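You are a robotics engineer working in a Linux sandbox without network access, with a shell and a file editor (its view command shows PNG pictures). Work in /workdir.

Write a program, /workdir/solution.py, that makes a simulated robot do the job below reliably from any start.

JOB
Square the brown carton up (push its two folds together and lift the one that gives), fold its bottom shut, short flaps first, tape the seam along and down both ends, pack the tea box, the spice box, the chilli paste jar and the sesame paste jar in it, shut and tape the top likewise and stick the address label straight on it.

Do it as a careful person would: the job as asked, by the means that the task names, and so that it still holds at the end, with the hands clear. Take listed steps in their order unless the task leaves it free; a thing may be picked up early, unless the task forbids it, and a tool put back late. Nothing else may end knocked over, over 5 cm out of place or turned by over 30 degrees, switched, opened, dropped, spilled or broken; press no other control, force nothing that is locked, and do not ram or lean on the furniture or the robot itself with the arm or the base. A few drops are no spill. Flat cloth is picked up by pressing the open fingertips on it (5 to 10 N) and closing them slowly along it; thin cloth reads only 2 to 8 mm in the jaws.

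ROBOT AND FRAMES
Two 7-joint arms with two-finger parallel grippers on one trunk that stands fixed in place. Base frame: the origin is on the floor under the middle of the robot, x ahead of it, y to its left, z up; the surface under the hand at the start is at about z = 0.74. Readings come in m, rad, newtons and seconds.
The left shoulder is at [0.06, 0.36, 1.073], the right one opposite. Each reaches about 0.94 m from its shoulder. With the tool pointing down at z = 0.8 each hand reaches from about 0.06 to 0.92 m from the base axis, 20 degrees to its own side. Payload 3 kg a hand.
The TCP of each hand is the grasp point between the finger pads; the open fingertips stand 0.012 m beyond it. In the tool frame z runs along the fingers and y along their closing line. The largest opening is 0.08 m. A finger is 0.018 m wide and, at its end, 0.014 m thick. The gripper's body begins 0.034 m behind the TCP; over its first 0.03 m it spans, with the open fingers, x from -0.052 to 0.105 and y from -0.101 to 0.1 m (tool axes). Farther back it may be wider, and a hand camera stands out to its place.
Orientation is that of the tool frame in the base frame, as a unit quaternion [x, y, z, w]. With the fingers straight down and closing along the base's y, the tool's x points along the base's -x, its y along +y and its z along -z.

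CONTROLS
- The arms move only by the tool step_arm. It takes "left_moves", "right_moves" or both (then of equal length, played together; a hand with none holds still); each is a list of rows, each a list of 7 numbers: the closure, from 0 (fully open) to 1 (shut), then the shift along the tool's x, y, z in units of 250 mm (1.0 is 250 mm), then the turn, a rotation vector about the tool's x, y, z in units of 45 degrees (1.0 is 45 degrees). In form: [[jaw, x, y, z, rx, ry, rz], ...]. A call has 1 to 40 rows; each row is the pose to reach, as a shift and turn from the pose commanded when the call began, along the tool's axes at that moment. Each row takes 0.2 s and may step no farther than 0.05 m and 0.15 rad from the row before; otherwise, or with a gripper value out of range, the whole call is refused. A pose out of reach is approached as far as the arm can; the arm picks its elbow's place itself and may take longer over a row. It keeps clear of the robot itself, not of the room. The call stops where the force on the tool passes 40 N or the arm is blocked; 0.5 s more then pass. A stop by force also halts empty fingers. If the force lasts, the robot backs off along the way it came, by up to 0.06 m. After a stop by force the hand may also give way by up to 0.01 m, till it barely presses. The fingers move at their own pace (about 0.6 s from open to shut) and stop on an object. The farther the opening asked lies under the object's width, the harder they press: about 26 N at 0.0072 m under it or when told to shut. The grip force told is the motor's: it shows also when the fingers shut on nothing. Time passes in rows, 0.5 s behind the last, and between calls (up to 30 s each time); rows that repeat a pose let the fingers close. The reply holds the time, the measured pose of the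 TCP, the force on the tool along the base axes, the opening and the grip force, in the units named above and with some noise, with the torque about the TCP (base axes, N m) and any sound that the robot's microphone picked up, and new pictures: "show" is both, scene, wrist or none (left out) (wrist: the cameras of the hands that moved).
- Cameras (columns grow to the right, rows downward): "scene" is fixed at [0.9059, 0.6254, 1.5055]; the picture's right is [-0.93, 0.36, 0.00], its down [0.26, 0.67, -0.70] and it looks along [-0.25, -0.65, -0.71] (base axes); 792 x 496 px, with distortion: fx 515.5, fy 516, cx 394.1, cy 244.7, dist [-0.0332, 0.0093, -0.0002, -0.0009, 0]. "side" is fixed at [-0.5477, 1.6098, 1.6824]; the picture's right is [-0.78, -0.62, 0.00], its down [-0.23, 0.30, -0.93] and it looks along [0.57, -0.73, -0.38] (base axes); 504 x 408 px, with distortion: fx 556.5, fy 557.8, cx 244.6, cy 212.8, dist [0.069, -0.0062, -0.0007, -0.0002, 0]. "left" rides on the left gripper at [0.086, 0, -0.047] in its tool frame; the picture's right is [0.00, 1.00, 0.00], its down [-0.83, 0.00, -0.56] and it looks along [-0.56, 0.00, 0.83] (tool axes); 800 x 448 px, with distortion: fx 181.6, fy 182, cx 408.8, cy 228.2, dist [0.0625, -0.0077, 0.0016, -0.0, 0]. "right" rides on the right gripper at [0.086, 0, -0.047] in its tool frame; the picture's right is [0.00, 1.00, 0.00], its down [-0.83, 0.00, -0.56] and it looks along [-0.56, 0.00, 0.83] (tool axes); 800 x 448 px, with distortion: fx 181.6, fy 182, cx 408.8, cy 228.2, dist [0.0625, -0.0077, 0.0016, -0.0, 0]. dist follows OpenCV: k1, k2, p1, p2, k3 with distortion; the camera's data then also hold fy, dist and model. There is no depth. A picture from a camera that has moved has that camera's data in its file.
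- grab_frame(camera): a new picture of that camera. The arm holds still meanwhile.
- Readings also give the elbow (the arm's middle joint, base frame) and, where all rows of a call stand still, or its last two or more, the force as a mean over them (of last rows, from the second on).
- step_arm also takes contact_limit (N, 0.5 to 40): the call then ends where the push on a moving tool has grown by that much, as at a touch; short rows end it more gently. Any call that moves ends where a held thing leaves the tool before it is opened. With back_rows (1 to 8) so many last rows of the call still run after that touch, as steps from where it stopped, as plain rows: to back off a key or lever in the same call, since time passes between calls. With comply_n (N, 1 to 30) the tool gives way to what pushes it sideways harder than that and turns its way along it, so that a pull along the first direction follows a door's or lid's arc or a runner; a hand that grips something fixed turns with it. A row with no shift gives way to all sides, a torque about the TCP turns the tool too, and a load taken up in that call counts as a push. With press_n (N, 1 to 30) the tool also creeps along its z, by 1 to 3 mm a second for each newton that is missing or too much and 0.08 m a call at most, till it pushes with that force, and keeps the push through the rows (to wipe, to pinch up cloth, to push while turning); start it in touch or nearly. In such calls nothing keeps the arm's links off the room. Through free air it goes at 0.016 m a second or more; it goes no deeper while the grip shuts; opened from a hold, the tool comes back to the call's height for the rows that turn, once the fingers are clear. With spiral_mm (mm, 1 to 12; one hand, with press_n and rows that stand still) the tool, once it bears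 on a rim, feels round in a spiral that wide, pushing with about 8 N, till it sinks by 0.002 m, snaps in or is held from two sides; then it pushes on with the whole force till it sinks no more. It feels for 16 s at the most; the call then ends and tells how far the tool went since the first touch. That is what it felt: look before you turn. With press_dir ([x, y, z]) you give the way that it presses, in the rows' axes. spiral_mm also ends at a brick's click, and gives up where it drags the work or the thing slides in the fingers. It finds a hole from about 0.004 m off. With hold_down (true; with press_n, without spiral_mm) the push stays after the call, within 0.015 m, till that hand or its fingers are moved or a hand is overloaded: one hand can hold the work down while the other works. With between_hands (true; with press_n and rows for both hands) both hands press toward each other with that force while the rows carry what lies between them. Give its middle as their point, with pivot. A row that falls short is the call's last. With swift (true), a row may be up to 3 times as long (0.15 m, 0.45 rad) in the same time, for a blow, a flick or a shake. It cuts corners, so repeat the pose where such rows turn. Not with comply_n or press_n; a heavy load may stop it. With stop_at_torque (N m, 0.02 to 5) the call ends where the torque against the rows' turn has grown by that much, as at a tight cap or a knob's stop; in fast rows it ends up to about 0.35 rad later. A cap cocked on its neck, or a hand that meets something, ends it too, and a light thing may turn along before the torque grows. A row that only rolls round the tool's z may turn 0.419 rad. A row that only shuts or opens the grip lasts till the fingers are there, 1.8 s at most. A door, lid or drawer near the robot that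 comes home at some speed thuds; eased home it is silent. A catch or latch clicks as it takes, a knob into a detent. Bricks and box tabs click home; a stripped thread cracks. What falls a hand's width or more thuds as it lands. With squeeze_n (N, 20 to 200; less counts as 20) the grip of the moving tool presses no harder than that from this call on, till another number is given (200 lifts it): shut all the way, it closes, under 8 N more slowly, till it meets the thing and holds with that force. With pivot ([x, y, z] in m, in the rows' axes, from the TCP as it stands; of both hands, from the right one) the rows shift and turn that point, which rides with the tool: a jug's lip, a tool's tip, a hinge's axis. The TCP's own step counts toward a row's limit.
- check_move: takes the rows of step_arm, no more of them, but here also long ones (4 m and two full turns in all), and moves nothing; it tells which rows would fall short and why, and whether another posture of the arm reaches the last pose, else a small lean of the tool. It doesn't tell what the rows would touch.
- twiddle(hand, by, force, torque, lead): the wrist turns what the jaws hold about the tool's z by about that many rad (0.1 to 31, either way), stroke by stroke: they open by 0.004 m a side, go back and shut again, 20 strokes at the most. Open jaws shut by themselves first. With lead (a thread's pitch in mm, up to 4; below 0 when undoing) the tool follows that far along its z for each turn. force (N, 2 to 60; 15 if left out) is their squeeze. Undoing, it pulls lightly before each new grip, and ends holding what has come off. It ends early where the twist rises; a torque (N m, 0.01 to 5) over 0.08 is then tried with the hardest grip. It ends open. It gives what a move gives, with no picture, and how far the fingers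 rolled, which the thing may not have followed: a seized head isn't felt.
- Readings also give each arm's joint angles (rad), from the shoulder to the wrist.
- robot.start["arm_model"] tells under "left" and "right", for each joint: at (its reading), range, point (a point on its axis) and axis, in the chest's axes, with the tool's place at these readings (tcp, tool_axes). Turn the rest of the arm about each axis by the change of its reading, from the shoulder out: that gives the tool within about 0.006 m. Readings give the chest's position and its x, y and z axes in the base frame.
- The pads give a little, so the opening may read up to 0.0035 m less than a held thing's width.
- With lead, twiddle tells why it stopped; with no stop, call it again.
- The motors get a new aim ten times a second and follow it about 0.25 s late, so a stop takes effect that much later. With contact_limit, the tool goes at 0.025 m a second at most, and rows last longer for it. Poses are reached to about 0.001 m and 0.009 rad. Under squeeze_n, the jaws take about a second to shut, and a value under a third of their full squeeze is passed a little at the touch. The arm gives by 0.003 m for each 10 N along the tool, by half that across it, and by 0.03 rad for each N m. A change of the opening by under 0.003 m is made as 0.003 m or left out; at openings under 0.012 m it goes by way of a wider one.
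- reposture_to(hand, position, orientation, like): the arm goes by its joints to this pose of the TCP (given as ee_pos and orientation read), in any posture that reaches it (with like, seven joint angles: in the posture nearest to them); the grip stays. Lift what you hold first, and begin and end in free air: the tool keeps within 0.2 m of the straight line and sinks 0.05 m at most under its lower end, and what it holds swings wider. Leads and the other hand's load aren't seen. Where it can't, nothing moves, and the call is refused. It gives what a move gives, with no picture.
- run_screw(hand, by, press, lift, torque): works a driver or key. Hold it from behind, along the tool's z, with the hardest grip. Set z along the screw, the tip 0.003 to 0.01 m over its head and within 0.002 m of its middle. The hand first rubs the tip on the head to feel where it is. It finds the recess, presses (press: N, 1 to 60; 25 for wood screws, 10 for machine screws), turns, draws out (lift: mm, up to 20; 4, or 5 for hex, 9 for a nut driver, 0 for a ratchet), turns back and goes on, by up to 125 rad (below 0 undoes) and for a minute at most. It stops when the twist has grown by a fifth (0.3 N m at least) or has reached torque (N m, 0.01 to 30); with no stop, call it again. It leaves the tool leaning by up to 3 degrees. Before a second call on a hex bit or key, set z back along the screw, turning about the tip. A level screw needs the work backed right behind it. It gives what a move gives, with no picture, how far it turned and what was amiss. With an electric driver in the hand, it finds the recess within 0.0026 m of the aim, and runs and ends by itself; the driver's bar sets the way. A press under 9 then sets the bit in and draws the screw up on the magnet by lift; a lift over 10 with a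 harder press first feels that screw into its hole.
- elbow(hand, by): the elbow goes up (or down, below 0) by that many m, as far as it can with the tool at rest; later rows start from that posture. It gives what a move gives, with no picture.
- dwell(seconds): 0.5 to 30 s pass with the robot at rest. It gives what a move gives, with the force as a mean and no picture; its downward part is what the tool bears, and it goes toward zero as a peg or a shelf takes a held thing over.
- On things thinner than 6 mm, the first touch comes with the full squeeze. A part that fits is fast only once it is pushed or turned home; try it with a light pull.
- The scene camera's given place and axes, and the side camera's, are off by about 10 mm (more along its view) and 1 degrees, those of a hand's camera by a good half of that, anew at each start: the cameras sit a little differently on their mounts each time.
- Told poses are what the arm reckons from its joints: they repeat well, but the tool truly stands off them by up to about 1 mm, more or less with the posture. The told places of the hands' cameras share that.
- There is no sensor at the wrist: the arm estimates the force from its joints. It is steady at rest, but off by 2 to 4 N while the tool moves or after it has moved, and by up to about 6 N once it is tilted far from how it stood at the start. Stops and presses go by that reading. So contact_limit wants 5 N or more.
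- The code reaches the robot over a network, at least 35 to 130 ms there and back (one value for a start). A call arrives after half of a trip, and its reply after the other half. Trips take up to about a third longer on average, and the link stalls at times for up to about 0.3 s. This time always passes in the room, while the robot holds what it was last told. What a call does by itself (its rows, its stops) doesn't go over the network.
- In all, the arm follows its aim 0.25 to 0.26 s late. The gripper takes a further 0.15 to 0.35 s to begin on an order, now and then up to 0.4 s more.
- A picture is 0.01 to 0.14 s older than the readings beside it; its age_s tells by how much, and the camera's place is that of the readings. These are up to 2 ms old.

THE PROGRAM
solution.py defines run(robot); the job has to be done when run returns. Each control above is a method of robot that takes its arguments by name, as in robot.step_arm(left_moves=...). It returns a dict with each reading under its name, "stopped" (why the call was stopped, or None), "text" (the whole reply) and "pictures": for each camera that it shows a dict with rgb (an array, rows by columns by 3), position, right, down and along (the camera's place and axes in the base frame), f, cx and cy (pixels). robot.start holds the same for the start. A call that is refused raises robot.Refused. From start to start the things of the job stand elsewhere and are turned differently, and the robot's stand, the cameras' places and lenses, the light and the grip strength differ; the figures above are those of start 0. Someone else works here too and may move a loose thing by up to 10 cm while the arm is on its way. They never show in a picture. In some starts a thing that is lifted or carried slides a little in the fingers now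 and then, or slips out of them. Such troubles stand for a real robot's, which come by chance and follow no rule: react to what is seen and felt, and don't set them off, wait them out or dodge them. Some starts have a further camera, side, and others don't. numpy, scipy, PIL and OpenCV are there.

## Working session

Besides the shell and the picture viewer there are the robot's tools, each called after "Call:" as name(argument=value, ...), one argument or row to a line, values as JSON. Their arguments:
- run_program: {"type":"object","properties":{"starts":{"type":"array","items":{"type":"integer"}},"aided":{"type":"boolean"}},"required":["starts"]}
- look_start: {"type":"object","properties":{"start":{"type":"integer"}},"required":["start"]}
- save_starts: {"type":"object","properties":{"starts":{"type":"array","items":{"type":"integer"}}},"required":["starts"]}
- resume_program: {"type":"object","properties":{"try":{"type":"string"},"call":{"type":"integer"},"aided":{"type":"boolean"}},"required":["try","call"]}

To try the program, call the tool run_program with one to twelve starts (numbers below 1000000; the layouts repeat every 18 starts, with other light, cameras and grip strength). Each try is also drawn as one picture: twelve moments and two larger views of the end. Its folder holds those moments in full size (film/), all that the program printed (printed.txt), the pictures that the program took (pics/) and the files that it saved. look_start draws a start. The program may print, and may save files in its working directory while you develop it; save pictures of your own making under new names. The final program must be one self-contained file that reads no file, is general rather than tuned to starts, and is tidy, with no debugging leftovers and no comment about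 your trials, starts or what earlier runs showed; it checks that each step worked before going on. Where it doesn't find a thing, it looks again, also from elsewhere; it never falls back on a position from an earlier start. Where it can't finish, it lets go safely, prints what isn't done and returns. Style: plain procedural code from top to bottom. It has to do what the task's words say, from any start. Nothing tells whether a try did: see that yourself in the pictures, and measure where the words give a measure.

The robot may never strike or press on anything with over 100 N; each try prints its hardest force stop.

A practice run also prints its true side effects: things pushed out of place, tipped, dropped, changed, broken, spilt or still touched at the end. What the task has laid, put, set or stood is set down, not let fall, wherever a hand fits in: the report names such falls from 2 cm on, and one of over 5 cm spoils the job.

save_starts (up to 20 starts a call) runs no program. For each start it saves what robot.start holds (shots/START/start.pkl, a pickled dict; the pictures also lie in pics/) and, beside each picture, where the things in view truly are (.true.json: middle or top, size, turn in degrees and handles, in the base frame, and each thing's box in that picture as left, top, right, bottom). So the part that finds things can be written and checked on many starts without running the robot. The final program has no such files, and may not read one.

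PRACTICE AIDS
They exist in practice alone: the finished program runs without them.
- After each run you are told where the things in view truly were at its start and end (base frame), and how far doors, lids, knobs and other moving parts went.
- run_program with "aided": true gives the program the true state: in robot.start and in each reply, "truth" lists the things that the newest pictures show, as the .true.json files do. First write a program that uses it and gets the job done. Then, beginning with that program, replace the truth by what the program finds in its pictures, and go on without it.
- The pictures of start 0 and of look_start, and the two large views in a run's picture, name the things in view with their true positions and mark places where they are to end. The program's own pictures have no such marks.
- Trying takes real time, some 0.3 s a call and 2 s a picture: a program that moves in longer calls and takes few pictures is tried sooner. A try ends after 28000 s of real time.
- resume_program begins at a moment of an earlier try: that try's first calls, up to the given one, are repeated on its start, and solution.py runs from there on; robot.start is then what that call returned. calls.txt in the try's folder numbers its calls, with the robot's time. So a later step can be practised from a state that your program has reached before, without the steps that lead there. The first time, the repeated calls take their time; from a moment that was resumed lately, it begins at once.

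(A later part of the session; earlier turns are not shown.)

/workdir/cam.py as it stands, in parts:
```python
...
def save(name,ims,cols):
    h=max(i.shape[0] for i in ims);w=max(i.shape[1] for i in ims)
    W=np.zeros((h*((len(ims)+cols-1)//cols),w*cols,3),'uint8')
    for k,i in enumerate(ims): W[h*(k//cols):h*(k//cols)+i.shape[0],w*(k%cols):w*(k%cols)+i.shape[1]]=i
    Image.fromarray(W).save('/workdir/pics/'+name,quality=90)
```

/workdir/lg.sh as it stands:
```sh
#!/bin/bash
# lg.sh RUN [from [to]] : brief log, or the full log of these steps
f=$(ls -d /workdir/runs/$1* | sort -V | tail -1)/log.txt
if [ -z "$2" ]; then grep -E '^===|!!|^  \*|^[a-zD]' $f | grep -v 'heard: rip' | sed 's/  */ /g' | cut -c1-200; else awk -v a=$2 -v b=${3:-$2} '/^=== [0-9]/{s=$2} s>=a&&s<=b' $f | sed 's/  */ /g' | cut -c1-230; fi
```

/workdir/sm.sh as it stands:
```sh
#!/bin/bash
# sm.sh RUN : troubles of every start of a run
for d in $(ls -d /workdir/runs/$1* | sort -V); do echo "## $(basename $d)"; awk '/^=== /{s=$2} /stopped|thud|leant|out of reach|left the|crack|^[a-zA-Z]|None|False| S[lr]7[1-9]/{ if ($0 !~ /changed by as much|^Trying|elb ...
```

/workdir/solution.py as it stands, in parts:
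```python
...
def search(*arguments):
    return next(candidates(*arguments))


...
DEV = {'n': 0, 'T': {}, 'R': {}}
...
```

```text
truly, at the start (base frame, m): brown carton middle [0.666, -0.014, 0.742], turned -87.0 degrees; tea box middle [0.789, 0.19, 0.777], turned 177.0 degrees; brown carton inside top [0.621, -0.016, 0.818], turned -87.0 degrees; spice box middle [0.596, 0.204, 0.775], turned 147.0 degrees; chilli paste jar middle [0.699, 0.211, 0.777], turned 19.0 degrees; sesame paste jar middle [0.877, 0.136, 0.773], turned 173.0 degrees; address label middle [0.923, -0.302, 0.815], turned -88.0 degrees; brown carton back bottom flap middle [0.584, -0.168, 0.751], turned to 0.0 degrees (shut 90.0, open 0.0); brown carton back wall middle [0.673, -0.164, 0.751], turned to 178.0 degrees (shut 90.0, open 0.0); brown carton back top flap middle [0.762, -0.159, 0.751], turned to 0.0 degrees (shut 90.0, open 0.0); brown carton front bottom flap middle [0.577, -0.018, 0.742], turned to 0.0 degrees (shut 90.0, open 0.0); brown carton left bottom flap middle [0.58, 0.012, 0.748], turned to 0.0 degrees (shut 90.0, open 0.0); brown carton left wall middle [0.664, 0.016, 0.748], turned to 2.0 degrees (shut 90.0, open 0.0); brown carton front top flap middle [0.755, -0.01, 0.742], turned to 0.0 degrees (shut 90.0, open 0.0); brown carton left top flap middle [0.749, 0.02, 0.748], turned to 0.0 degrees (shut 90.0, open 0.0); label feeder middle [0.949, -0.301, 0.777], turned -88.0 degrees
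truly, at the end (base frame, m): brown carton middle [0.638, -0.045, 0.792], turned 177.0 degrees; tea box middle [0.599, 0.067, 0.785], turned 87.0 degrees; brown carton inside top [0.643, 0.032, 0.748], turned 177.0 degrees; spice box middle [0.683, 0.064, 0.782], turned 87.0 degrees; chilli paste jar middle [0.682, -0.008, 0.784], turned -75.0 degrees; sesame paste jar middle [0.594, -0.003, 0.78], turned 132.0 degrees; address label middle [0.641, 0.065, 0.845], turned -94.0 degrees; brown carton back top flap middle [0.639, 0.071, 0.843], turned to 90.2 degrees (shut 90.0, open 0.0); brown carton back wall middle [0.641, 0.109, 0.792], turned to 92.6 degrees (shut 90.0, open 0.0); brown carton right top flap middle [0.571, 0.038, 0.839], turned to 89.9 degrees (shut 90.0, open 0.0); brown carton right wall middle [0.533, 0.039, 0.792], turned to 87.4 degrees (shut 90.0, open 0.0); brown carton front top flap middle [0.641, -0.007, 0.843], turned to 90.2 degrees (shut 90.0, open 0.0)
truly, parts that move: brown carton back bottom flap turns from 90 (shut) to 0 (open) degrees: 0 at the start, 0 to 90.3 on the way, 90 at the end; brown carton back wall turns from 90 (shut) to 0 (open) degrees: 178 at the start, 45 to 178 on the way, 92.6 at the end; brown carton back top flap turns from 90 (shut) to 0 (open) degrees: 0 at the start, -100.8 to 90.3 on the way, 90.2 at the end; brown carton front bottom flap turns from 90 (shut) to 0 (open) degrees: 0 at the start, 0 to 90.4 on the way, 90 at the end; brown carton left bottom flap turns from 90 (shut) to 0 (open) degrees: 0 at the start, 0 to 110.1 on the way, 89.7 at the end; brown carton left wall turns from 90 (shut) to 0 (open) degrees: 2 at the start, 2 to 135 on the way, 87.4 at the end; brown carton front top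 flap turns from 90 (shut) to 0 (open) degrees: 0 at the start, -100.8 to 90.3 on the way, 90.2 at the end; brown carton left top flap turns from 90 (shut) to 0 (open) degrees: 0 at the start, -101.5 to 102.5 on the way, 89.9 at the end

start 31: the program ran to its end; ended at 360 s after 142 calls; force stops 6, the hardest at 40 N; side effects: none; picture: runs/087_start31/film.png
truly, at the start (base frame, m): brown carton middle [0.632, -0.179, 0.742], turned -65.0 degrees; tea box middle [0.553, 0.056, 0.777], turned -144.0 degrees; brown carton inside top [0.592, -0.198, 0.818], turned -65.0 degrees; spice box middle [0.506, 0.19, 0.775], turned 150.0 degrees; chilli paste jar middle [0.727, 0.051, 0.777], turned -22.0 degrees; sesame paste jar middle [0.824, -0.021, 0.773], turned 128.0 degrees; address label middle [0.888, -0.432, 0.815], turned -86.0 degrees; brown carton left bottom flap middle [0.542, -0.187, 0.748], turned to 0.0 degrees (shut 90.0, open 0.0); brown carton front bottom flap middle [0.552, -0.216, 0.742], turned to 0.0 degrees (shut 90.0, open 0.0); brown carton back bottom flap middle [0.615, -0.352, 0.751], turned to 0.0 degrees (shut 90.0, open 0.0); brown carton left wall middle [0.619, -0.152, 0.748], turned to 2.0 degrees (shut 90.0, open 0.0); brown carton back wall middle [0.695, -0.315, 0.751], turned to 178.0 degrees (shut 90.0, open 0.0); brown carton left top flap middle [0.696, -0.116, 0.748], turned to 0.0 degrees (shut 90.0, open 0.0); brown carton front top flap middle [0.713, -0.141, 0.742], turned to 0.0 degrees (shut 90.0, open 0.0); brown carton back top flap middle [0.776, -0.277, 0.751], turned to 0.0 degrees (shut 90.0, open 0.0)
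truly, at the end (base frame, m): brown carton middle [0.597, -0.05, 0.866], turned -2.0 degrees; tea box middle [0.523, 0.676, 0.777], turned -90.0 degrees; brown carton inside top [0.599, 0.026, 0.911], turned -2.0 degrees; spice box middle [0.62, 0.676, 0.775], turned 90.0 degrees; chilli paste jar middle [0.619, 0.569, 0.777], turned -21.0 degrees; sesame paste jar middle [0.519, 0.573, 0.773], turned 80.0 degrees; address label middle [0.888, -0.432, 0.815], turned -86.0 degrees; brown carton back bottom flap middle [0.607, 0.075, 0.943], turned to 48.1 degrees (shut 90.0, open 0.0); brown carton back wall middle [0.608, 0.103, 0.866], turned to 92.4 degrees (shut 90.0, open 0.0); brown carton front bottom flap middle [0.598, -0.02, 0.94], turned to 52.3 degrees (shut 90.0, open 0.0); brown carton left bottom flap middle [0.533, 0.027, 0.914], turned to 88.7 degrees (shut 90.0, open 0.0); brown carton right bottom flap middle [0.671, 0.026, 0.914], turned to 88.6 degrees (shut 90.0, open 0.0); brown carton left wall middle [0.495, 0.03, 0.866], turned to 87.6 degrees (shut 90.0, open 0.0); brown carton back top flap middle [0.608, 0.103, 0.778], turned to 0.1 degrees (shut 90.0, open 0.0); red tape gun middle [0.731, -0.587, 0.769], turned 5.0 degrees
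truly, parts that move: brown carton left bottom flap turns from 90 (shut) to 0 (open) degrees: 0 at the start, 0 to 108.8 on the way, 88.7 at the end; brown carton front bottom flap turns from 90 (shut) to 0 (open) degrees: 0 at the start, 0 to 90.3 on the way, 52.3 at the end; brown carton back bottom flap turns from 90 (shut) to 0 (open) degrees: 0 at the start, 0 to 90 on the way, 48.1 at the end; brown carton left wall turns from 90 (shut) to 0 (open) degrees: 2 at the start, 2 to 135 on the way, 87.6 at the end; brown carton back wall turns from 90 (shut) to 0 (open) degrees: 178 at the start, 45 to 178 on the way, 92.4 at the end; brown carton left top flap turns from 90 (shut) to 0 (open) degrees: 0 at the start, 0 to 0 on the way, 0 at the end; brown carton front top flap turns from 90 (shut) to 0 (open) degrees: 0 at the start, 0 to 3.1 on the way, 2 at the end; brown carton back top flap turns from 90 (shut) to 0 (open) degrees: 0 at the start, 0 to 0.5 on the way, 0.1 at the end

start 32: the program ran to its end; ended at 830 s after 348 calls; force stops 0; side effects: none; picture: runs/087_start32/film.png
truly, at the start (base frame, m): brown carton middle [0.658, -0.034, 0.742], turned -74.0 degrees; tea box middle [0.574, 0.186, 0.777], turned 140.0 degrees; brown carton inside top [0.615, -0.046, 0.818], turned -74.0 degrees; spice box middle [0.683, 0.289, 0.775], turned 163.0 degrees; chilli paste jar middle [0.664, 0.209, 0.777], turned -85.0 degrees; sesame paste jar middle [0.853, 0.311, 0.773], turned -172.0 degrees; address label middle [0.926, -0.34, 0.815], turned -88.0 degrees; brown carton back bottom flap middle [0.612, -0.202, 0.751], turned to 0.0 degrees (shut 90.0, open 0.0); brown carton back wall middle [0.698, -0.179, 0.751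], turned to 178.0 degrees (shut 90.0, open 0.0); brown carton front bottom flap middle [0.572, -0.058, 0.742], turned to 0.0 degrees (shut 90.0, open 0.0); brown carton left bottom flap middle [0.568, -0.028, 0.748], turned to 0.0 degrees (shut 90.0, open 0.0); brown carton left wall middle [0.649, -0.005, 0.748], turned to 2.0 degrees (shut 90.0, open 0.0); brown carton back top flap middle [0.783, -0.155, 0.751], turned to 0.0 degrees (shut 90.0, open 0.0); red tape gun middle [0.697, -0.439, 0.769], turned 5.0 degrees; brown carton front top flap middle [0.743, -0.01, 0.742], turned to 0.0 degrees (shut 90.0, open 0.0); brown carton left top flap middle [0.731, 0.018, 0.748], turned to 0.0 degrees (shut 90.0, open 0.0)
truly, at the end (base frame, m): brown carton middle [0.602, -0.045, 0.792], turned 178.0 degrees; tea box middle [0.56, 0.067, 0.785], turned 88.0 degrees; brown carton inside top [0.604, 0.032, 0.748], turned 178.0 degrees; spice box middle [0.643, 0.065, 0.782], turned -92.0 degrees; chilli paste jar middle [0.643, -0.007, 0.784], turned -172.0 degrees; sesame paste jar middle [0.557, -0.005, 0.78], turned 98.0 degrees; address label middle [0.6, 0.065, 0.845], turned -92.0 degrees; red tape gun middle [0.701, -0.437, 0.769], turned 6.0 degrees; brown carton back top flap middle [0.599, 0.07, 0.843], turned to 90.2 degrees (shut 90.0, open 0.0); brown carton back wall middle [0.6, 0.109, 0.792], turned to 92.6 degrees (shut 90.0, open 0.0); brown carton right top flap middle [0.532, 0.035, 0.839], turned to 89.9 degrees (shut 90.0, open 0.0); brown carton left top flap middle [0.67, 0.028, 0.839], turned to 89.9 degrees (shut 90.0, open 0.0); brown carton front top flap middle [0.603, -0.007, 0.843], turned to 90.2 degrees (shut 90.0, open 0.0)
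truly, parts that move: brown carton back bottom flap turns from 90 (shut) to 0 (open) degrees: 0 at the start, -0.2 to 90.3 on the way, 90 at the end; brown carton back wall turns from 90 (shut) to 0 (open) degrees: 178 at the start, 45 to 178 on the way, 92.6 at the end; brown carton front bottom flap turns from 90 (shut) to 0 (open) degrees: 0 at the start, -0.1 to 90.3 on the way, 90 at the end; brown carton left bottom flap turns from 90 (shut) to 0 (open) degrees: 0 at the start, 0 to 109.6 on the way, 89.7 at the end; brown carton left wall turns from 90 (shut) to 0 (open) degrees: 2 at the start, 2 to 135 on the way, 87.4 at the end; brown carton back top flap turns from 90 (shut) to 0 (open) degrees: 0 at the start, -100.7 to 90.3 on the way, 90.2 at the end; brown carton front top flap turns from 90 (shut) to 0 (open) degrees: 0 at the start, -101 to 90.3 on the way, 90.2 at the end; brown carton left top flap turns from 90 (shut) to 0 (open) degrees: 0 at the start, -101.7 to 102.5 on the way, 89.9 at the end

start 33: the program ran to its end; ended at 1366 s after 567 calls; force stops 20, the hardest at 62 N; side effects: none; picture: runs/087_start33/film.png
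truly, at the start (base frame, m): brown carton middle [0.626, -0.036, 0.742], turned -112.0 degrees; tea box middle [0.746, 0.101, 0.777], turned -85.0 degrees; brown carton inside top [0.585, -0.02, 0.818], turned -112.0 degrees; spice box middle [0.699, 0.339, 0.775], turned 161.0 degrees; chilli paste jar middle [0.704, 0.268, 0.777], turned 176.0 degrees; sesame paste jar middle [0.796, 0.208, 0.773], turned -28.0 degrees; address label middle [0.8, -0.31, 0.815], turned -90.0 degrees; brown carton back bottom flap middle [0.488, -0.142, 0.751], turned to 0.0 degrees (shut 90.0, open 0.0); brown carton back wall middle [0.57, -0.175, 0.751], turned to 178.0 degrees (shut 90.0, open 0.0); brown carton right bottom flap middle [0.48, -0.171, 0.744], turned to -0.0 degrees (shut 90.0, open 0.0); brown carton front bottom flap middle [0.544, -0.003, 0.742], turned to 0.0 degrees (shut 90.0, open 0.0); brown carton left bottom flap middle [0.559, 0.024, 0.748], turned to 0.0 degrees (shut 90.0, open 0.0); brown carton back top flap middle [0.653, -0.208, 0.751], turned to 0.0 degrees (shut 90.0, open 0.0); brown carton left wall middle [0.638, -0.008, 0.748], turned to 2.0 degrees (shut 90.0, open 0.0); brown carton front top flap middle [0.709, -0.069, 0.742], turned to 0.0 degrees (shut 90.0, open 0.0); brown carton left top flap middle [0.716, -0.04, 0.748], turned to 0.0 degrees (shut 90.0, open 0.0)
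truly, at the end (base frame, m): brown carton middle [0.583, -0.046, 0.792], turned -180.0 degrees; tea box middle [0.536, 0.064, 0.785], turned -90.0 degrees; brown carton inside top [0.583, 0.031, 0.748], turned -180.0 degrees; spice box middle [0.623, 0.064, 0.782], turned 91.0 degrees; chilli paste jar middle [0.624, -0.005, 0.784], turned 171.0 degrees; sesame paste jar middle [0.539, -0.008, 0.78], turned -27.0 degrees; address label middle [0.577, 0.064, 0.845], turned -89.0 degrees; red tape gun middle [0.638, -0.445, 0.769], turned 6.0 degrees; brown carton back top flap middle [0.577, 0.07, 0.843], turned to 90.2 degrees (shut 90.0, open 0.0); brown carton back wall middle [0.577, 0.108, 0.792], turned to 92.4 degrees (shut 90.0, open 0.0); brown carton right top flap middle [0.511, 0.032, 0.839], turned to 89.9 degrees (shut 90.0, open 0.0); label feeder middle [0.826, -0.31, 0.777], turned -90.0 degrees; brown carton left top flap middle [0.649, 0.03, 0.839], turned to 89.9 degrees (shut 90.0, open 0.0); brown carton front top flap middle [0.583, -0.008, 0.843], turned to 90.2 degrees (shut 90.0, open 0.0)
truly, parts that move: brown carton back bottom flap turns from 90 (shut) to 0 (open) degrees: 0 at the start, 0 to 90.3 on the way, 90 at the end; brown carton back wall turns from 90 (shut) to 0 (open) degrees: 178 at the start, 45 to 178 on the way, 92.4 at the end; brown carton right bottom flap turns from 90 (shut) to 0 (open) degrees: -0 at the start, -0 to 110.1 on the way, 89.7 at the end; brown carton front bottom flap turns from 90 (shut) to 0 (open) degrees: 0 at the start, 0 to 90.4 on the way, 90 at the end; brown carton left bottom flap turns from 90 (shut) to 0 (open) degrees: 0 at the start, 0 to 110.1 on the way, 89.7 at the end; brown carton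 back top flap turns from 90 (shut) to 0 (open) degrees: 0 at the start, -100.4 to 90.3 on the way, 90.2 at the end; brown carton left wall turns from 90 (shut) to 0 (open) degrees: 2 at the start, 2 to 135 on the way, 87.6 at the end; brown carton front top flap turns from 90 (shut) to 0 (open) degrees: 0 at the start, -101.7 to 90.3 on the way, 90.2 at the end

start 34: the program ran to its end; ended at 855 s after 351 calls; force stops 0; side effects: none; picture: runs/087_start34/film.png
truly, at the start (base frame, m): brown carton middle [0.588, -0.111, 0.742], turned -84.0 degrees; tea box middle [0.584, 0.057, 0.777], turned 99.0 degrees; brown carton inside top [0.544, -0.116, 0.819], turned -84.0 degrees; spice box middle [0.471, 0.188, 0.775], turned 24.0 degrees; chilli paste jar middle [0.676, 0.174, 0.777], turned 82.0 degrees; sesame paste jar middle [0.791, 0.091, 0.773], turned 139.0 degrees; address label middle [0.878, -0.414, 0.815], turned -122.0 degrees; brown carton back bottom flap middle [0.515, -0.27, 0.751], turned to 0.0 degrees (shut 90.0, open 0.0); brown carton back wall middle [0.603, -0.261, 0.751], turned to 178.0 degrees (shut 90.0, open 0.0); brown carton front bottom flap middle [0.5, -0.12, 0.742], turned to 0.0 degrees (shut 90.0, open 0.0); brown carton left bottom flap middle [0.501, -0.09, 0.748], turned to 0.0 degrees (shut 90.0, open 0.0); brown carton left wall middle [0.585, -0.081, 0.748], turned to 2.0 degrees (shut 90.0, open 0.0); brown carton back top flap middle [0.692, -0.252, 0.751], turned to 0.0 degrees (shut 90.0, open 0.0); brown carton front top flap middle [0.677, -0.103, 0.742], turned to 0.0 degrees (shut 90.0, open 0.0); red tape gun middle [0.633, -0.437, 0.769], turned 22.0 degrees; brown carton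 left top flap middle [0.67, -0.073, 0.748], turned to 0.0 degrees (shut 90.0, open 0.0)
truly, at the end (base frame, m): brown carton middle [0.584, -0.043, 0.792], turned 180.0 degrees; tea box middle [0.539, 0.068, 0.785], turned 90.0 degrees; spice box middle [0.622, 0.068, 0.782], turned -90.0 degrees; chilli paste jar middle [0.624, -0.003, 0.784], turned 41.0 degrees; sesame paste jar middle [0.537, -0.004, 0.78], turned 136.0 degrees; address label middle [0.58, 0.066, 0.845], turned -90.0 degrees; red tape gun middle [0.641, -0.435, 0.769], turned 24.0 degrees; brown carton back top flap middle [0.578, 0.072, 0.843], turned to 90.2 degrees (shut 90.0, open 0.0); brown carton back wall middle [0.578, 0.11, 0.792], turned to 92.6 degrees (shut 90.0, open 0.0); brown carton right top flap middle [0.512, 0.035, 0.839], turned to 89.9 degrees (shut 90.0, open 0.0); brown carton left top flap middle [0.649, 0.032, 0.839], turned to 89.9 degrees (shut 90.0, open 0.0); brown carton front top flap middle [0.584, -0.005, 0.843], turned to 90.2 degrees (shut 90.0, open 0.0)
truly, parts that move: brown carton back bottom flap turns from 90 (shut) to 0 (open) degrees: 0 at the start, 0 to 90.3 on the way, 90 at the end; brown carton back wall turns from 90 (shut) to 0 (open) degrees: 178 at the start, 45 to 178 on the way, 92.6 at the end; brown carton front bottom flap turns from 90 (shut) to 0 (open) degrees: 0 at the start, 0 to 90.4 on the way, 90 at the end; brown carton left bottom flap turns from 90 (shut) to 0 (open) degrees: 0 at the start, 0 to 112.3 on the way, 89.7 at the end; brown carton left wall turns from 90 (shut) to 0 (open) degrees: 2 at the start, 2 to 135 on the way, 87.4 at the end; brown carton back top flap turns from 90 (shut) to 0 (open) degrees: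 0 at the start, -100.7 to 90.3 on the way, 90.2 at the end; brown carton front top flap turns from 90 (shut) to 0 (open) degrees: 0 at the start, -100.9 to 90.3 on the way, 90.2 at the end; brown carton left top flap turns from 90 (shut) to 0 (open) degrees: 0 at the start, -101.7 to 102.5 on the way, 89.9 at the end

start 23: the program ran to its end; ended at 842 s after 339 calls; force stops 0; side effects: none; picture: runs/087_start23/film.png
truly, at the start (base frame, m): brown carton middle [0.595, -0.055, 0.742], turned -90.0 degrees; tea box middle [0.774, 0.159, 0.777], turned 61.0 degrees; brown carton inside top [0.55, -0.055, 0.818], turned -90.0 degrees; spice box middle [0.573, 0.183, 0.775], turned -171.0 degrees; chilli paste jar middle [0.437, 0.126, 0.777], turned -61.0 degrees; sesame paste jar middle [0.687, 0.281, 0.773], turned -143.0 degrees; address label middle [0.8, -0.36, 0.815], turned -90.0 degrees; brown carton back wall middle [0.595, -0.205, 0.751], turned to 178.0 degrees (shut 90.0, open 0.0); brown carton back top flap middle [0.684, -0.205, 0.751], turned to 0.0 degrees (shut 90.0, open 0.0); brown carton left bottom flap middle [0.51, -0.025, 0.748], turned to 0.0 degrees (shut 90.0, open 0.0); brown carton back bottom flap middle [0.506, -0.205, 0.751], turned to 0.0 degrees (shut 90.0, open 0.0); brown carton left wall middle [0.595, -0.025, 0.748], turned to 2.0 degrees (shut 90.0, open 0.0); brown carton front bottom flap middle [0.506, -0.055, 0.742], turned to 0.0 degrees (shut 90.0, open 0.0); brown carton left top flap middle [0.68, -0.025, 0.748], turned to 0.0 degrees (shut 90.0, open 0.0); label feeder middle [0.826, -0.36, 0.777], turned -90.0 degrees; red tape gun middle [0.629, -0.498, 0.769], turned 5.0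 degrees
truly, at the end (base frame, m): brown carton middle [0.584, -0.044, 0.792], turned -180.0 degrees; tea box middle [0.539, 0.065, 0.785], turned 91.0 degrees; brown carton inside top [0.584, 0.032, 0.748], turned -180.0 degrees; spice box middle [0.622, 0.065, 0.782], turned -89.0 degrees; chilli paste jar middle [0.626, -0.005, 0.784], turned -55.0 degrees; sesame paste jar middle [0.539, -0.006, 0.78], turned 137.0 degrees; address label middle [0.579, 0.064, 0.845], turned -90.0 degrees; red tape gun middle [0.632, -0.496, 0.769], turned 5.0 degrees; brown carton back top flap middle [0.577, 0.071, 0.843], turned to 90.1 degrees (shut 90.0, open 0.0); brown carton back wall middle [0.577, 0.109, 0.792], turned to 92.6 degrees (shut 90.0, open 0.0); brown carton right top flap middle [0.512, 0.034, 0.839], turned to 89.8 degrees (shut 90.0, open 0.0); label feeder middle [0.826, -0.36, 0.777], turned -90.0 degrees; brown carton left top flap middle [0.649, 0.031, 0.839], turned to 89.8 degrees (shut 90.0, open 0.0); brown carton front top flap middle [0.584, -0.006, 0.843], turned to 90.1 degrees (shut 90.0, open 0.0)
truly, parts that move: brown carton back wall turns from 90 (shut) to 0 (open) degrees: 178 at the start, 45 to 178 on the way, 92.6 at the end; brown carton back top flap turns from 90 (shut) to 0 (open) degrees: 0 at the start, -100.9 to 90.2 on the way, 90.1 at the end; brown carton left bottom flap turns from 90 (shut) to 0 (open) degrees: 0 at the start, 0 to 111 on the way, 89.7 at the end; brown carton back bottom flap turns from 90 (shut) to 0 (open) degrees: 0 at the start, 0 to 90.3 on the way, 90 at the end; brown carton left wall turns from 90 (shut) to 0 (open) degrees: 2 at the start, 2 to 135 on the way, 87.4 at the end; brown carton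 front bottom flap turns from 90 (shut) to 0 (open) degrees: 0 at the start, 0 to 90.4 on the way, 90 at the end; brown carton left top flap turns from 90 (shut) to 0 (open) degrees: 0 at the start, -101.6 to 102.5 on the way, 89.8 at the end; brown carton front top flap turns from 90 (shut) to 0 (open) degrees: 0 at the start, -100.5 to 90.3 on the way, 90.1 at the end
```

```bash
cd /workdir && ./sm.sh 087 190 22
```

```text
## 087_start18
8: tape222337877888888889997888887877
18: tape333347778788888888898888888877
19: label lies [ 3.2 -0.9 -0.4] 0.92
19: label stuck [ 2.9 -0.6 -0.1] 0.92
19: The carton is packed, taped and labelled.
## 087_start20
1: [13] l:678,718,820 e7,-14,0 F0,1,4 w42 !!stopped in row 17 (left hand): the held thing left the tool; the commanded pose is now the measured one 
8: tape333447777777766191197676676776
18: tape344447677776666111117677776766
19: label lies [-0.7 0.5 0.2] 0.92
19: label stuck [ 0.3 -0.9 0.1] 0.92
19: The carton is packed, taped and labelled.
## 087_start22
1: failed put_right:966 < pick_good:974 < clear_goods:1009 < go:2064 RuntimeError: the tea box is out of reach
1: failed put_right:966 < pick_good:974 < clear_goods:1009 < go:2064 RuntimeError: the tea box is out of reach
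1: failed put_right:966 < pick_good:974 < clear_goods:1009 < go:2064 RuntimeError: the tea box is out of reach
1: failed put_right:966 < pick_good:974 < clear_goods:1009 < go:2064 RuntimeError: the tea box is out of reach
1: failed put_right:966 < pick_good:974 < clear_goods:1009 < go:2064 RuntimeError: the tea box is out of reach
1: failed put_right:966 < pick_good:974 < clear_goods:1009 < go:2064 RuntimeError: the tea box is out of reach
1: Could not stand the goods aside: the tea box is out of reach. 
## 087_start23
8: tape444447767776665788897766666666
18: tape444446666666665677777677767666
19: label lies [-1.6 -1.2 0.1] 0.89
19: label stuck [-1.5 -0.5 -0.1] 0.92
19: The carton is packed, taped and labelled.
## 087_start24
8: tape444446667777776555557778777777
18: tape445557677777776555667777777777
19: label lies [3.4 0.6 0.2] 0.75
19: label stuck [ 4. -0.3 0.5] 0.92
19: The carton is packed, taped and labelled.
## 087_start26
8: [96] r:597,-266,848 e-0,-69,-0 F-0,1,-0 w0 !!stopped in row 11 (right hand): the held thing left the tool; the commanded pose is now the measured one 
8: tape333446555666666889117677767777
15: failed check_flaps:1150 < gather_flaps:1221 < <lambda>:1970 < go:2064 RuntimeError: the near flap stands at 39 degrees
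15: failed check_flaps:1150 < gather_flaps:1221 < <lambda>:1970 < go:2064 RuntimeError: the far flap stands at 37 degrees
18: [300] r:597,-523,849 e-0,-326,0 F1,0,-2 w0 !!stopped in row 5 (right hand): the held thing left the tool; the commanded pose is now the measured one 
18: tape333346656666666889997777777766
19: label lies [0.8 0.2 0.2] 0.89
19: label stuck [ 1. 1.2 -0.3] 0.92
19: The carton is packed, taped and labelled.
## 087_start28
8: tape333346676777666000497777777777
8: failed tape_seam:1812 < go:2064 RuntimeError: the tape has gaps
8: tape433446666777766789897777777767
18: tape434446676677666677877677777777
19: label lies [-0.7 -0.3 0. ] 0.91
19: label stuck [-0.5 -1.1 -0.1] 0.92
19: The carton is packed, taped and labelled.
## 087_start29
8: tape333447777777777991117777777777
18: tape333446677777667111117777777777
19: label lies [ 0.2 1.2 -0.1] 0.89
19: [326] r:520,67,930 e4,66,-21 F-1,0,0 w12 !!right hand out of reach, approached as far as the arm can: row 5 (row 5: the arm would meet the other arm; short by 0.013 m and 0.0 rad) 
19: failed move:136 < release_label:1899 < stick_label:1915 < go:2064 RuntimeError: a pose was out of reach
19: [328] r:520,68,978 e0,0,-82 F2,2,0 w16 !!right hand out of reach, approached as far as the arm can: row 6 (row 6: the arm would meet the other arm; short by 0.016 m and 0.0 rad) 
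19: label stuck [-0.5 0.4 -0.2] 0.93
19: The carton is packed, taped and labelled.
## 087_start31
8: [93] r:692,-600,831 e2,7,62 F-1,1,1 w48 !!stopped in row 7 (right hand): the force on the tool passed its limit at 40 N (the readings are from after the stop); the commanded pose is now t
8: failed move:136 < descend:1540 < pick_gun:1610 < tape_seam:1804 RuntimeError: stopped in row 7 (right hand): the force on the tool passed its limit at 40 N (the rea
8: [102] r:692,-599,835 e2,8,66 F0,3,-0 w48 !!stopped in row 7 (right hand): the force on the tool passed its limit at 40 N (the readings are from after the stop); the commanded pose is now 
8: failed move:136 < descend:1540 < pick_gun:1610 < tape_seam:1804 RuntimeError: stopped in row 7 (right hand): the force on the tool passed its limit at 40 N (the rea
8: [111] r:692,-600,829 e2,8,60 F-2,4,2 w48 !!stopped in row 7 (right hand): the force on the tool passed its limit at 40 N (the readings are from after the stop); the commanded pose is now 
8: failed move:136 < descend:1540 < pick_gun:1610 < tape_seam:1804 RuntimeError: stopped in row 7 (right hand): the force on the tool passed its limit at 40 N (the rea
8: [120] r:693,-600,832 e3,8,63 F-1,4,1 w48 !!stopped in row 7 (right hand): the force on the tool passed its limit at 40 N (the readings are from after the stop); the commanded pose is now 
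8: failed move:136 < descend:1540 < pick_gun:1610 < tape_seam:1804 RuntimeError: stopped in row 7 (right hand): the force on the tool passed its limit at 40 N (the rea
8: [129] r:690,-597,849 e0,10,80 F1,1,0 w48 !!stopped in row 4 (right hand): the force on the tool passed its limit at 40 N (the readings are from after the stop); the commanded pose is now 
8: failed move:136 < descend:1540 < pick_gun:1610 < tape_seam:1804 RuntimeError: stopped in row 4 (right hand): the force on the tool passed its limit at 40 N (the rea
8: [138] r:693,-600,821 e2,7,52 F-0,5,1 w48 !!stopped in row 8 (right hand): the force on the tool passed its limit at 40 N (the readings are from after the stop); the commanded pose is now 
8: failed move:136 < descend:1540 < pick_gun:1610 < tape_seam:1804 RuntimeError: stopped in row 8 (right hand): the force on the tool passed its limit at 40 N (the rea
8: Could not tape the bottom: stopped in row 8 (right hand): the force on the tool passed its limit at 40 N (the readings are from after the stop); the commanded pose is now the measured one
## 087_start32
8: tape333446666677777111117778777777
15: failed check_flaps:1150 < gather_flaps:1221 < <lambda>:1970 < go:2064 RuntimeError: the far flap stands at 37 degrees
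18: tape334446666666776111197777877777
19: label lies [-2.1 1.8 -0.1] 0.79
19: label stuck [-1.6 0.4 0.1] 0.92
19: The carton is packed, taped and labelled.
## 087_start33
1: * good spice box None (63 22) true 699,339,775 y161 t0 
1: [14] l:712,341,823 e3,2,64 F2,1,4 w80 !!stopped in row 6 (left hand): the force on the tool passed its limit at 55 N (the readings are from after the stop); the commanded pose is now the 
1: [23] l:714,340,823 e3,1,64 F-0,2,5 w80 !!stopped in row 6 (left hand): the force on the tool passed its limit at 55 N (the readings are from after the stop); the commanded pose is now the
1: [32] l:712,341,823 e3,2,64 F2,0,5 w80 !!stopped in row 6 (left hand): the force on the tool passed its limit at 52 N (the readings are from after the stop); the commanded pose is now the 
1: [41] l:712,340,823 e2,1,64 F1,0,4 w80 !!stopped in row 6 (left hand): the force on the tool passed its limit at 48 N (the readings are from after the stop); the commanded pose is now the 
1: [50] l:712,340,823 e3,2,64 F1,2,4 w80 !!stopped in row 6 (left hand): the force on the tool passed its limit at 53 N (the readings are from after the stop); the commanded pose is now the 
1: [59] l:711,339,823 e3,1,64 F0,-1,4 w80 !!stopped in row 6 (left hand): the force on the tool passed its limit at 49 N (the readings are from after the stop); the commanded pose is now the
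1: [68] l:713,340,823 e2,2,64 F1,2,5 w80 !!stopped in row 6 (left hand): the force on the tool passed its limit at 54 N (the readings are from after the stop); the commanded pose is now the 
1: [77] l:713,339,822 e2,1,63 F-0,2,7 w80 !!stopped in row 6 (left hand): the force on the tool passed its limit at 62 N (the readings are from after the stop); the commanded pose is now the
1: [86] l:706,340,780 e0,-0,21 F0,0,1 w80 !!stopped in row 8 (left hand): the force on the tool passed its limit at 40 N (the readings are from after the stop); the commanded pose is now the
1: [95] l:710,339,824 e1,1,65 F0,-0,6 w80 !!stopped in row 4 (left hand): the force on the tool passed its limit at 40 N (the readings are from after the stop); the commanded pose is now the
1: [104] l:705,342,778 e2,1,19 F0,1,3 w80 !!stopped in row 8 (left hand): the force on the tool passed its limit at 40 N (the readings are from after the stop); the commanded pose is now the
1: failed pick_good:987 < clear_goods:1009 < go:2064 RuntimeError: the spice box does not stay in the fingers
1: [117] l:707,343,777 e4,3,18 F0,1,4 w80 !!stopped in row 8 (left hand): the force on the tool passed its limit at 57 N (the readings are from after the stop); the commanded pose is now the
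1: [126] l:716,336,823 e4,2,64 F1,1,6 w80 !!stopped in row 6 (left hand): the force on the tool passed its limit at 57 N (the readings are from after the stop); the commanded pose is now the
1: [135] l:714,336,823 e3,1,64 F2,2,5 w80 !!stopped in row 6 (left hand): the force on the tool passed its limit at 53 N (the readings are from after the stop); the commanded pose is now the
1: [144] l:712,336,823 e2,1,64 F2,0,6 w80 !!stopped in row 6 (left hand): the force on the tool passed its limit at 46 N (the readings are from after the stop); the commanded pose is now the
1: [153] l:714,336,822 e3,2,64 F0,1,6 w80 !!stopped in row 6 (left hand): the force on the tool passed its limit at 56 N (the readings are from after the stop); the commanded pose is now the
1: * fallen spice box None (58 75 53 51) true 700,333,775 y162 t0 
1: * good spice box None (51 28) true 700,333,775 y162 t0 
1: * fallen spice box None (54 69 52 49) true 700,333,775 y162 t0 
1: [197] l:705,334,786 e0,1,27 F0,0,0 w80 !!stopped in row 7 (left hand): the force on the tool passed its limit at 40 N (the readings are from after the stop); the commanded pose is now the
## 087_start34
8: tape343447666666666888897777777777
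14: [227] l:601,363,832 e-17,300,-149 F-1,-0,-1 w9 !!stopped in row 12 (left hand): the held thing left the tool; the commanded pose is now the measured one 
14: * packed spice box None (5 0) true 596,447,775 y-90 t0 
18: tape444457666666665677787777777776
19: label lies [-1.4 0.4 -0.1] 0.9
19: label stuck [-0.5 0.2 0.1] 0.92
19: The carton is packed, taped and labelled.
```

```bash
cd /workdir && ./lg.sh 087_start22 0 1 | cut -c1-170 | tail -52 | head -42; echo; ./lg.sh 087_start33 0 1 | cut -c1-150 | head -45
```

```text
[29] l:572,170,850 F-0,3,1 w70 
[30] l:572,170,790 F2,3,1 w70 
[31] l:571,170,790 F1,2,0 w52 
[32] l:572,170,814 F2,3,-2 w52 
[33] l:672,605,815 F1,1,-4 w52 
[34] l:672,605,805 F3,1,-2 w52 
[35] l:672,605,790 F0,1,-2 w52 
[36] l:671,605,900 F2,3,-0 w60 
[37] l:890,155,890 F1,5,-2 w80 
[38] l:890,156,865 F2,4,-2 w80 |C642,7,742 y-78 t0 I599,-3,818 w2 b:./0/./. t:0/0/0/-0
 * good tea box 939,178 120.0 0.0 (75 80) true 939,179,777 y-60 t0 
failed put_right:966 < pick_good:974 < clear_goods:1009 < go:2064 RuntimeError: the tea box is out of reach
Trying again to stand the goods aside: the tea box is out of reach.
[39] l:890,156,1060 F2,4,0 w80 
[40] r:661,-220,1060 F1,0,1 w80 
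[41] reposture_to l:550,360,1100 e-341,204,40 F3,4,0 w80 
[42] reposture_to r:550,-360,1100 e-111,-140,40 F1,-1,1 w80 
=== 1 stand the goods aside t=101.1
failed put_right:966 < pick_good:974 < clear_goods:1009 < go:2064 RuntimeError: the tea box is out of reach
Trying again to stand the goods aside: the tea box is out of reach.
[43] l:550,360,1060 F1,2,0 w80 
[44] r:550,-360,1060 F1,0,2 w80 
[45] reposture_to l:550,360,1100 e-1,0,40 F1,2,-1 w80 
[46] reposture_to r:550,-360,1100 e-0,0,40 F-0,-2,0 w80 
=== 1 stand the goods aside t=106.0
failed put_right:966 < pick_good:974 < clear_goods:1009 < go:2064 RuntimeError: the tea box is out of reach
Trying again to stand the goods aside: the tea box is out of reach.
[47] l:550,360,1060 F1,3,-1 w80 
[48] r:550,-360,1060 F0,0,1 w80 
[49] reposture_to l:550,360,1100 e-0,-0,40 F1,2,-3 w80 
[50] reposture_to r:550,-360,1100 e0,-0,40 F-0,-2,1 w80 
=== 1 stand the goods aside t=111.0
failed put_right:966 < pick_good:974 < clear_goods:1009 < go:2064 RuntimeError: the tea box is out of reach
Trying again to stand the goods aside: the tea box is out of reach.
[51] l:550,360,1060 F1,4,-1 w80 
[52] r:550,-360,1060 F-1,-1,2 w80 
[53] reposture_to l:550,360,1101 e-0,-0,41 F2,2,-2 w80 
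[54] reposture_to r:550,-360,1100 e0,-0,40 F1,-0,2 w80 
=== 1 stand the goods aside t=115.9
failed put_right:966 < pick_good:974 < clear_goods:1009 < go:2064 RuntimeError: the tea box is out of reach
Trying again to stand the goods aside: the tea box is out of reach.
[55] l:550,360,1060 F1,2,0 w80 

=== 0 find the things t=0.0
[1] l:563,340,1040 F-0,-0,0 w80 r:505,-123,1091 F0,-0,-0 w80 
[2] l:520,230,1100 F-1,1,1 w80 r:520,-230,1100 F1,-0,0 w80 |C626,-36,742 y-112 t0 I585,-20,818 w2 b:0/0/0/-0 t:0/0/./.
[3] l:660,160,1040 F0,-0,-1 w80 r:660,-160,1040 F-2,0,-1 w80 |C626,-36,742 y-112 t0 I585,-20,818 w2 b:./0/0/-0 t:0/0/0/.
[4] l:660,190,1081 F-1,1,-0 w80 r:661,-190,1080 F0,-0,1 w80 |C626,-36,742 y-112 t0 I585,-20,818 w2 b:./0/0/-0 t:0/0/0/.
[5] l:600,230,1039 F-0,1,1 w80 r:600,-231,1040 F-1,-1,-0 w80 |C626,-36,742 y-112 t0 I585,-20,818 w2 b:./0/0/-0 t:0/0/./.
[6] l:660,220,1040 F0,-0,0 w80 r:660,-220,1040 F-1,0,0 w80 |C626,-36,742 y-112 t0 I585,-20,818 w2 b:./0/./-0 t:0/0/0/.
 * flat 599,-106 -21.9 (89 93 51 1) true 626,-36,742 y-112 t0 
 * good tea box 746,101 94.5 0.0 (80 76) true 746,101,777 y-85 t0 
 * good spice box 699,338 161.0 0.0 (74 78) true 699,339,775 y161 t0 
 * good chilli paste jar 704,267 37.4 0.0 (62 80) true 704,268,777 y176 t0 
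 * good sesame paste jar 796,207 39.7 0.0 (62 82) true 796,208,773 y-28 t0 
 * flat 599,-106 -21.9 (89 92 51 1) true 626,-36,742 y-112 t0 
 * gun 629,-449 5.2 0.0 (179) true 629,-448,769 y5 t0 
 * label 801,-310 0.2 (33 61 86 64 22) true 800,-310,815 y-90 t0 
=== 1 stand the goods aside t=15.4
[7] l:699,338,990 F1,0,0 w80 
[8] l:698,338,864 F1,0,0 w80 |C626,-36,742 y-112 t0 I585,-20,818 w2 b:./0/./-0 t:0/0/0/.
 * good spice box None (63 22) true 699,339,775 y161 t0 
[9] l:649,340,1080 F-1,0,0 w80 |C626,-36,742 y-112 t0 I585,-20,818 w2 b:./0/./-0 t:0/0/0/.
 * fallen spice box 709,329 81.3 2.0 (107 103 124 86) true 699,339,775 y161 t0 
[10] l:639,329,930 F2,1,0 w80 |C626,-36,742 y-112 t0 I585,-20,818 w2 b:./0/./-0 t:0/0/0/.
[11] l:709,399,930 F-1,0,-1 w80 |C626,-36,742 y-112 t0 I585,-20,818 w2 b:./0/./-0 t:0/0/0/.
 * fallen spice box 701,322 64.5 2.0 (94 91 115 82) true 699,339,775 y161 t0 
[12] l:709,340,941 F0,0,-0 w80 
[13] l:709,339,850 F0,0,1 w80 
[14] l:712,341,823 e3,2,64 F2,1,4 w80 !!stopped in row 6 (left hand): the force on the tool passed its limit at 55 N (the readings are from after the 
[15] l:708,339,911 F1,0,-0 w80 
[16] l:708,339,990 F1,1,-1 w80 
[17] l:549,301,1060 F0,1,0 w80 
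[18] l:650,326,1080 F-0,-0,1 w80 |C626,-36,742 y-112 t0 I585,-20,818 w2 b:./0/./-0 t:0/0/0/.
 * fallen spice box 708,327 71.4 2.0 (112 113 127 86) true 699,339,775 y161 t0 
[19] l:636,327,930 F0,-1,0 w80 |C626,-36,742 y-112 t0 I585,-20,818 w2 b:./0/./-0 t:0/0/0/.
[20] l:707,397,930 F0,0,-0 w80 |C626,-36,742 y-112 t0 I585,-20,818 w2 b:./0/./-0 t:0/0/0/.
 * fallen spice box 702,322 63.8 2.0 (88 89 110 83) true 699,339,775 y161 t0 
[21] l:710,339,940 F0,1,-0 w80 
[22] l:710,338,849 F-0,1,1 w80 
[23] l:714,340,823 e3,1,64 F-0,2,5 w80 !!stopped in row 6 (left hand): the force on the tool passed its limit at 55 N (the readings are from after the
[24] l:708,339,910 e-2,-0,0 F2,1,-0 w80 
[25] l:708,339,990 e-2,0,0 F2,-0,0 w80 
[26] l:547,301,1059 e-3,1,-1 F0,0,0 w80 
[27] l:649,326,1080 e-2,1,-0 F-1,0,1 w80 |C626,-36,742 y-112 t0 I585,-20,818 w2 b:./0/./-0 t:0/0/0/.
 * fallen spice box 707,328 77.1 2.0 (111 111 118 85) true 699,338,775 y161 t0 
[28] l:636,328,930 F1,0,-1 w80 |C626,-36,742 y-112 t0 I585,-20,818 w2 b:./0/./-0 t:0/0/0/.
[29] l:707,398,930 F0,0,0 w80 |C626,-36,742 y-112 t0 I585,-20,818 w2 b:./0/./-0 t:0/0/0/.
```

```bash
cd /workdir && grep -n 'gun' runs/087_start31/log.txt | head -5 | cut -c1-150; ./lg.sh 087_start31 8 | cut -c1-250 | head -16; ./lg.sh 087_start29 19 | sed -n '12,26p' | cut -c1-200
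```

```text
14:  * gun  730,-588 5.3 0.0 (169)  
119:  * gun  730,-586 5.3 0.0 (180) true 731,-587,769 y5 t0 
123:failed move:136 < descend:1540 < pick_gun:1610 < tape_seam:1804 RuntimeError: stopped in row 7 (right hand): the force on the tool passed its limi
133:  * gun  730,-587 5.3 0.0 (180) true 731,-587,769 y5 t0 
137:failed move:136 < descend:1540 < pick_gun:1610 < tape_seam:1804 RuntimeError: stopped in row 7 (right hand): the force on the tool passed its limi
=== 8 tape the bottom t=240.8
[90] r:657,-587,909 F1,0,-1 w80 q-0.3,0.5,-0.1,1.9,0.0,0.8,-0.5 el263,-431,1319 |C597,-50,866 y-2 t90 I599,26,911 w88 b:52/48/89/89 t:./0/./.
 * gun 730,-586 5.3 0.0 (180) true 731,-587,769 y5 t0 
[91] r:690,-587,868 F1,1,0 w48 q-0.4,0.5,0.1,1.9,0.2,0.4,-0.6 el277,-448,1300 
[92] reposture_to r:690,-587,869 F-0,1,0 w48 
[93] r:692,-600,831 e2,7,62 F-1,1,1 w48 !!stopped in row 7 (right hand): the force on the tool passed its limit at 40 N (the readings are from after the stop); the commanded pose is now the me 
failed move:136 < descend:1540 < pick_gun:1610 < tape_seam:1804 RuntimeError: stopped in row 7 (right hand): the force on the tool passed its limit at 40 N (the rea
Trying again to tape the bottom: stopped in row 7 (right hand): the force on the tool passed its limit at 40 N (the readings are from after the stop); the commanded pose is now the measured one.
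[94] l:582,180,1060 F0,0,0 w80 
[95] r:692,-599,1057 e0,1,-3 F2,10,-4 w48 
[96] reposture_to l:550,360,1100 e-33,181,40 F0,-0,-1 w80 r:692,-599,1057 e0,1,-3 F1,10,-5 w48 
[97] reposture_to r:550,-360,1100 e-141,240,40 F-0,-0,2 w48 
[98] l:582,176,1116 F-1,1,-2 w80 r:582,-124,1116 F1,0,-1 w80 |C597,-50,866 y-2 t90 I599,26,911 w88 b:52/48/89/89 t:2/0/0/.
 * carton True 602,26 y-1.9 sk2.5 48/53/83/81 (89 1) true 599,26,911 y-2 t 88 b:52/48/89/89 t:2/0/0/.
=== 8 tape the bottom t=260.7
[99] r:657,-587,910 F-0,0,1 w80 q-0.2,0.5,-0.2,1.9,0.1,0.8,-0.5 el268,-415,1318 |C597,-50,866 y-2 t90 I599,26,911 w88 b:52/48/89/89 t:./0/./.
label lies [ 0.2 1.2 -0.1] 0.89
[322] l:684,63,885 F-1,0,-1 w30 
[323] l:683,63,860 e-0,1,2 F-2,-0,5 w0 
[324] r:601,85,891 F1,2,-0 w12 
[325] r:561,88,902 F2,1,1 w12 
[326] r:520,67,930 e4,66,-21 F-1,0,0 w12 !!right hand out of reach, approached as far as the arm can: row 5 (row 5: the arm would meet the other arm; short by 0.013 m and 0.0 rad) 
failed move:136 < release_label:1899 < stick_label:1915 < go:2064 RuntimeError: a pose was out of reach
Trying again to stick the label on: a pose was out of reach.
[327] l:682,62,1058 e-1,-0,-2 F-0,0,-1 w10 Sl705 
[328] r:520,68,978 e0,0,-82 F2,2,0 w16 !!right hand out of reach, approached as far as the arm can: row 6 (row 6: the arm would meet the other arm; short by 0.016 m and 0.0 rad) 
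[329] reposture_to l:550,360,1100 e-133,299,41 F1,0,0 w10 
[330] reposture_to r:550,-360,1100 e30,-428,122 F0,1,-1 w16 
[331] l:619,183,1043 F1,-1,-0 w80 r:619,-119,1042 F2,2,-3 w80 |C638,-45,792 y177 t90 L641,65,845 y-94.0 t0 z845,845
 * carton True 639,33 y-3.5 sk-3.2 81/81/82/83 (84 0) true 643,32,748 y177 t C638,-45,792 y177 t90 L641,65,845 y-94.0 t0 z845,845
=== 19 stick the label on t=796.0
```

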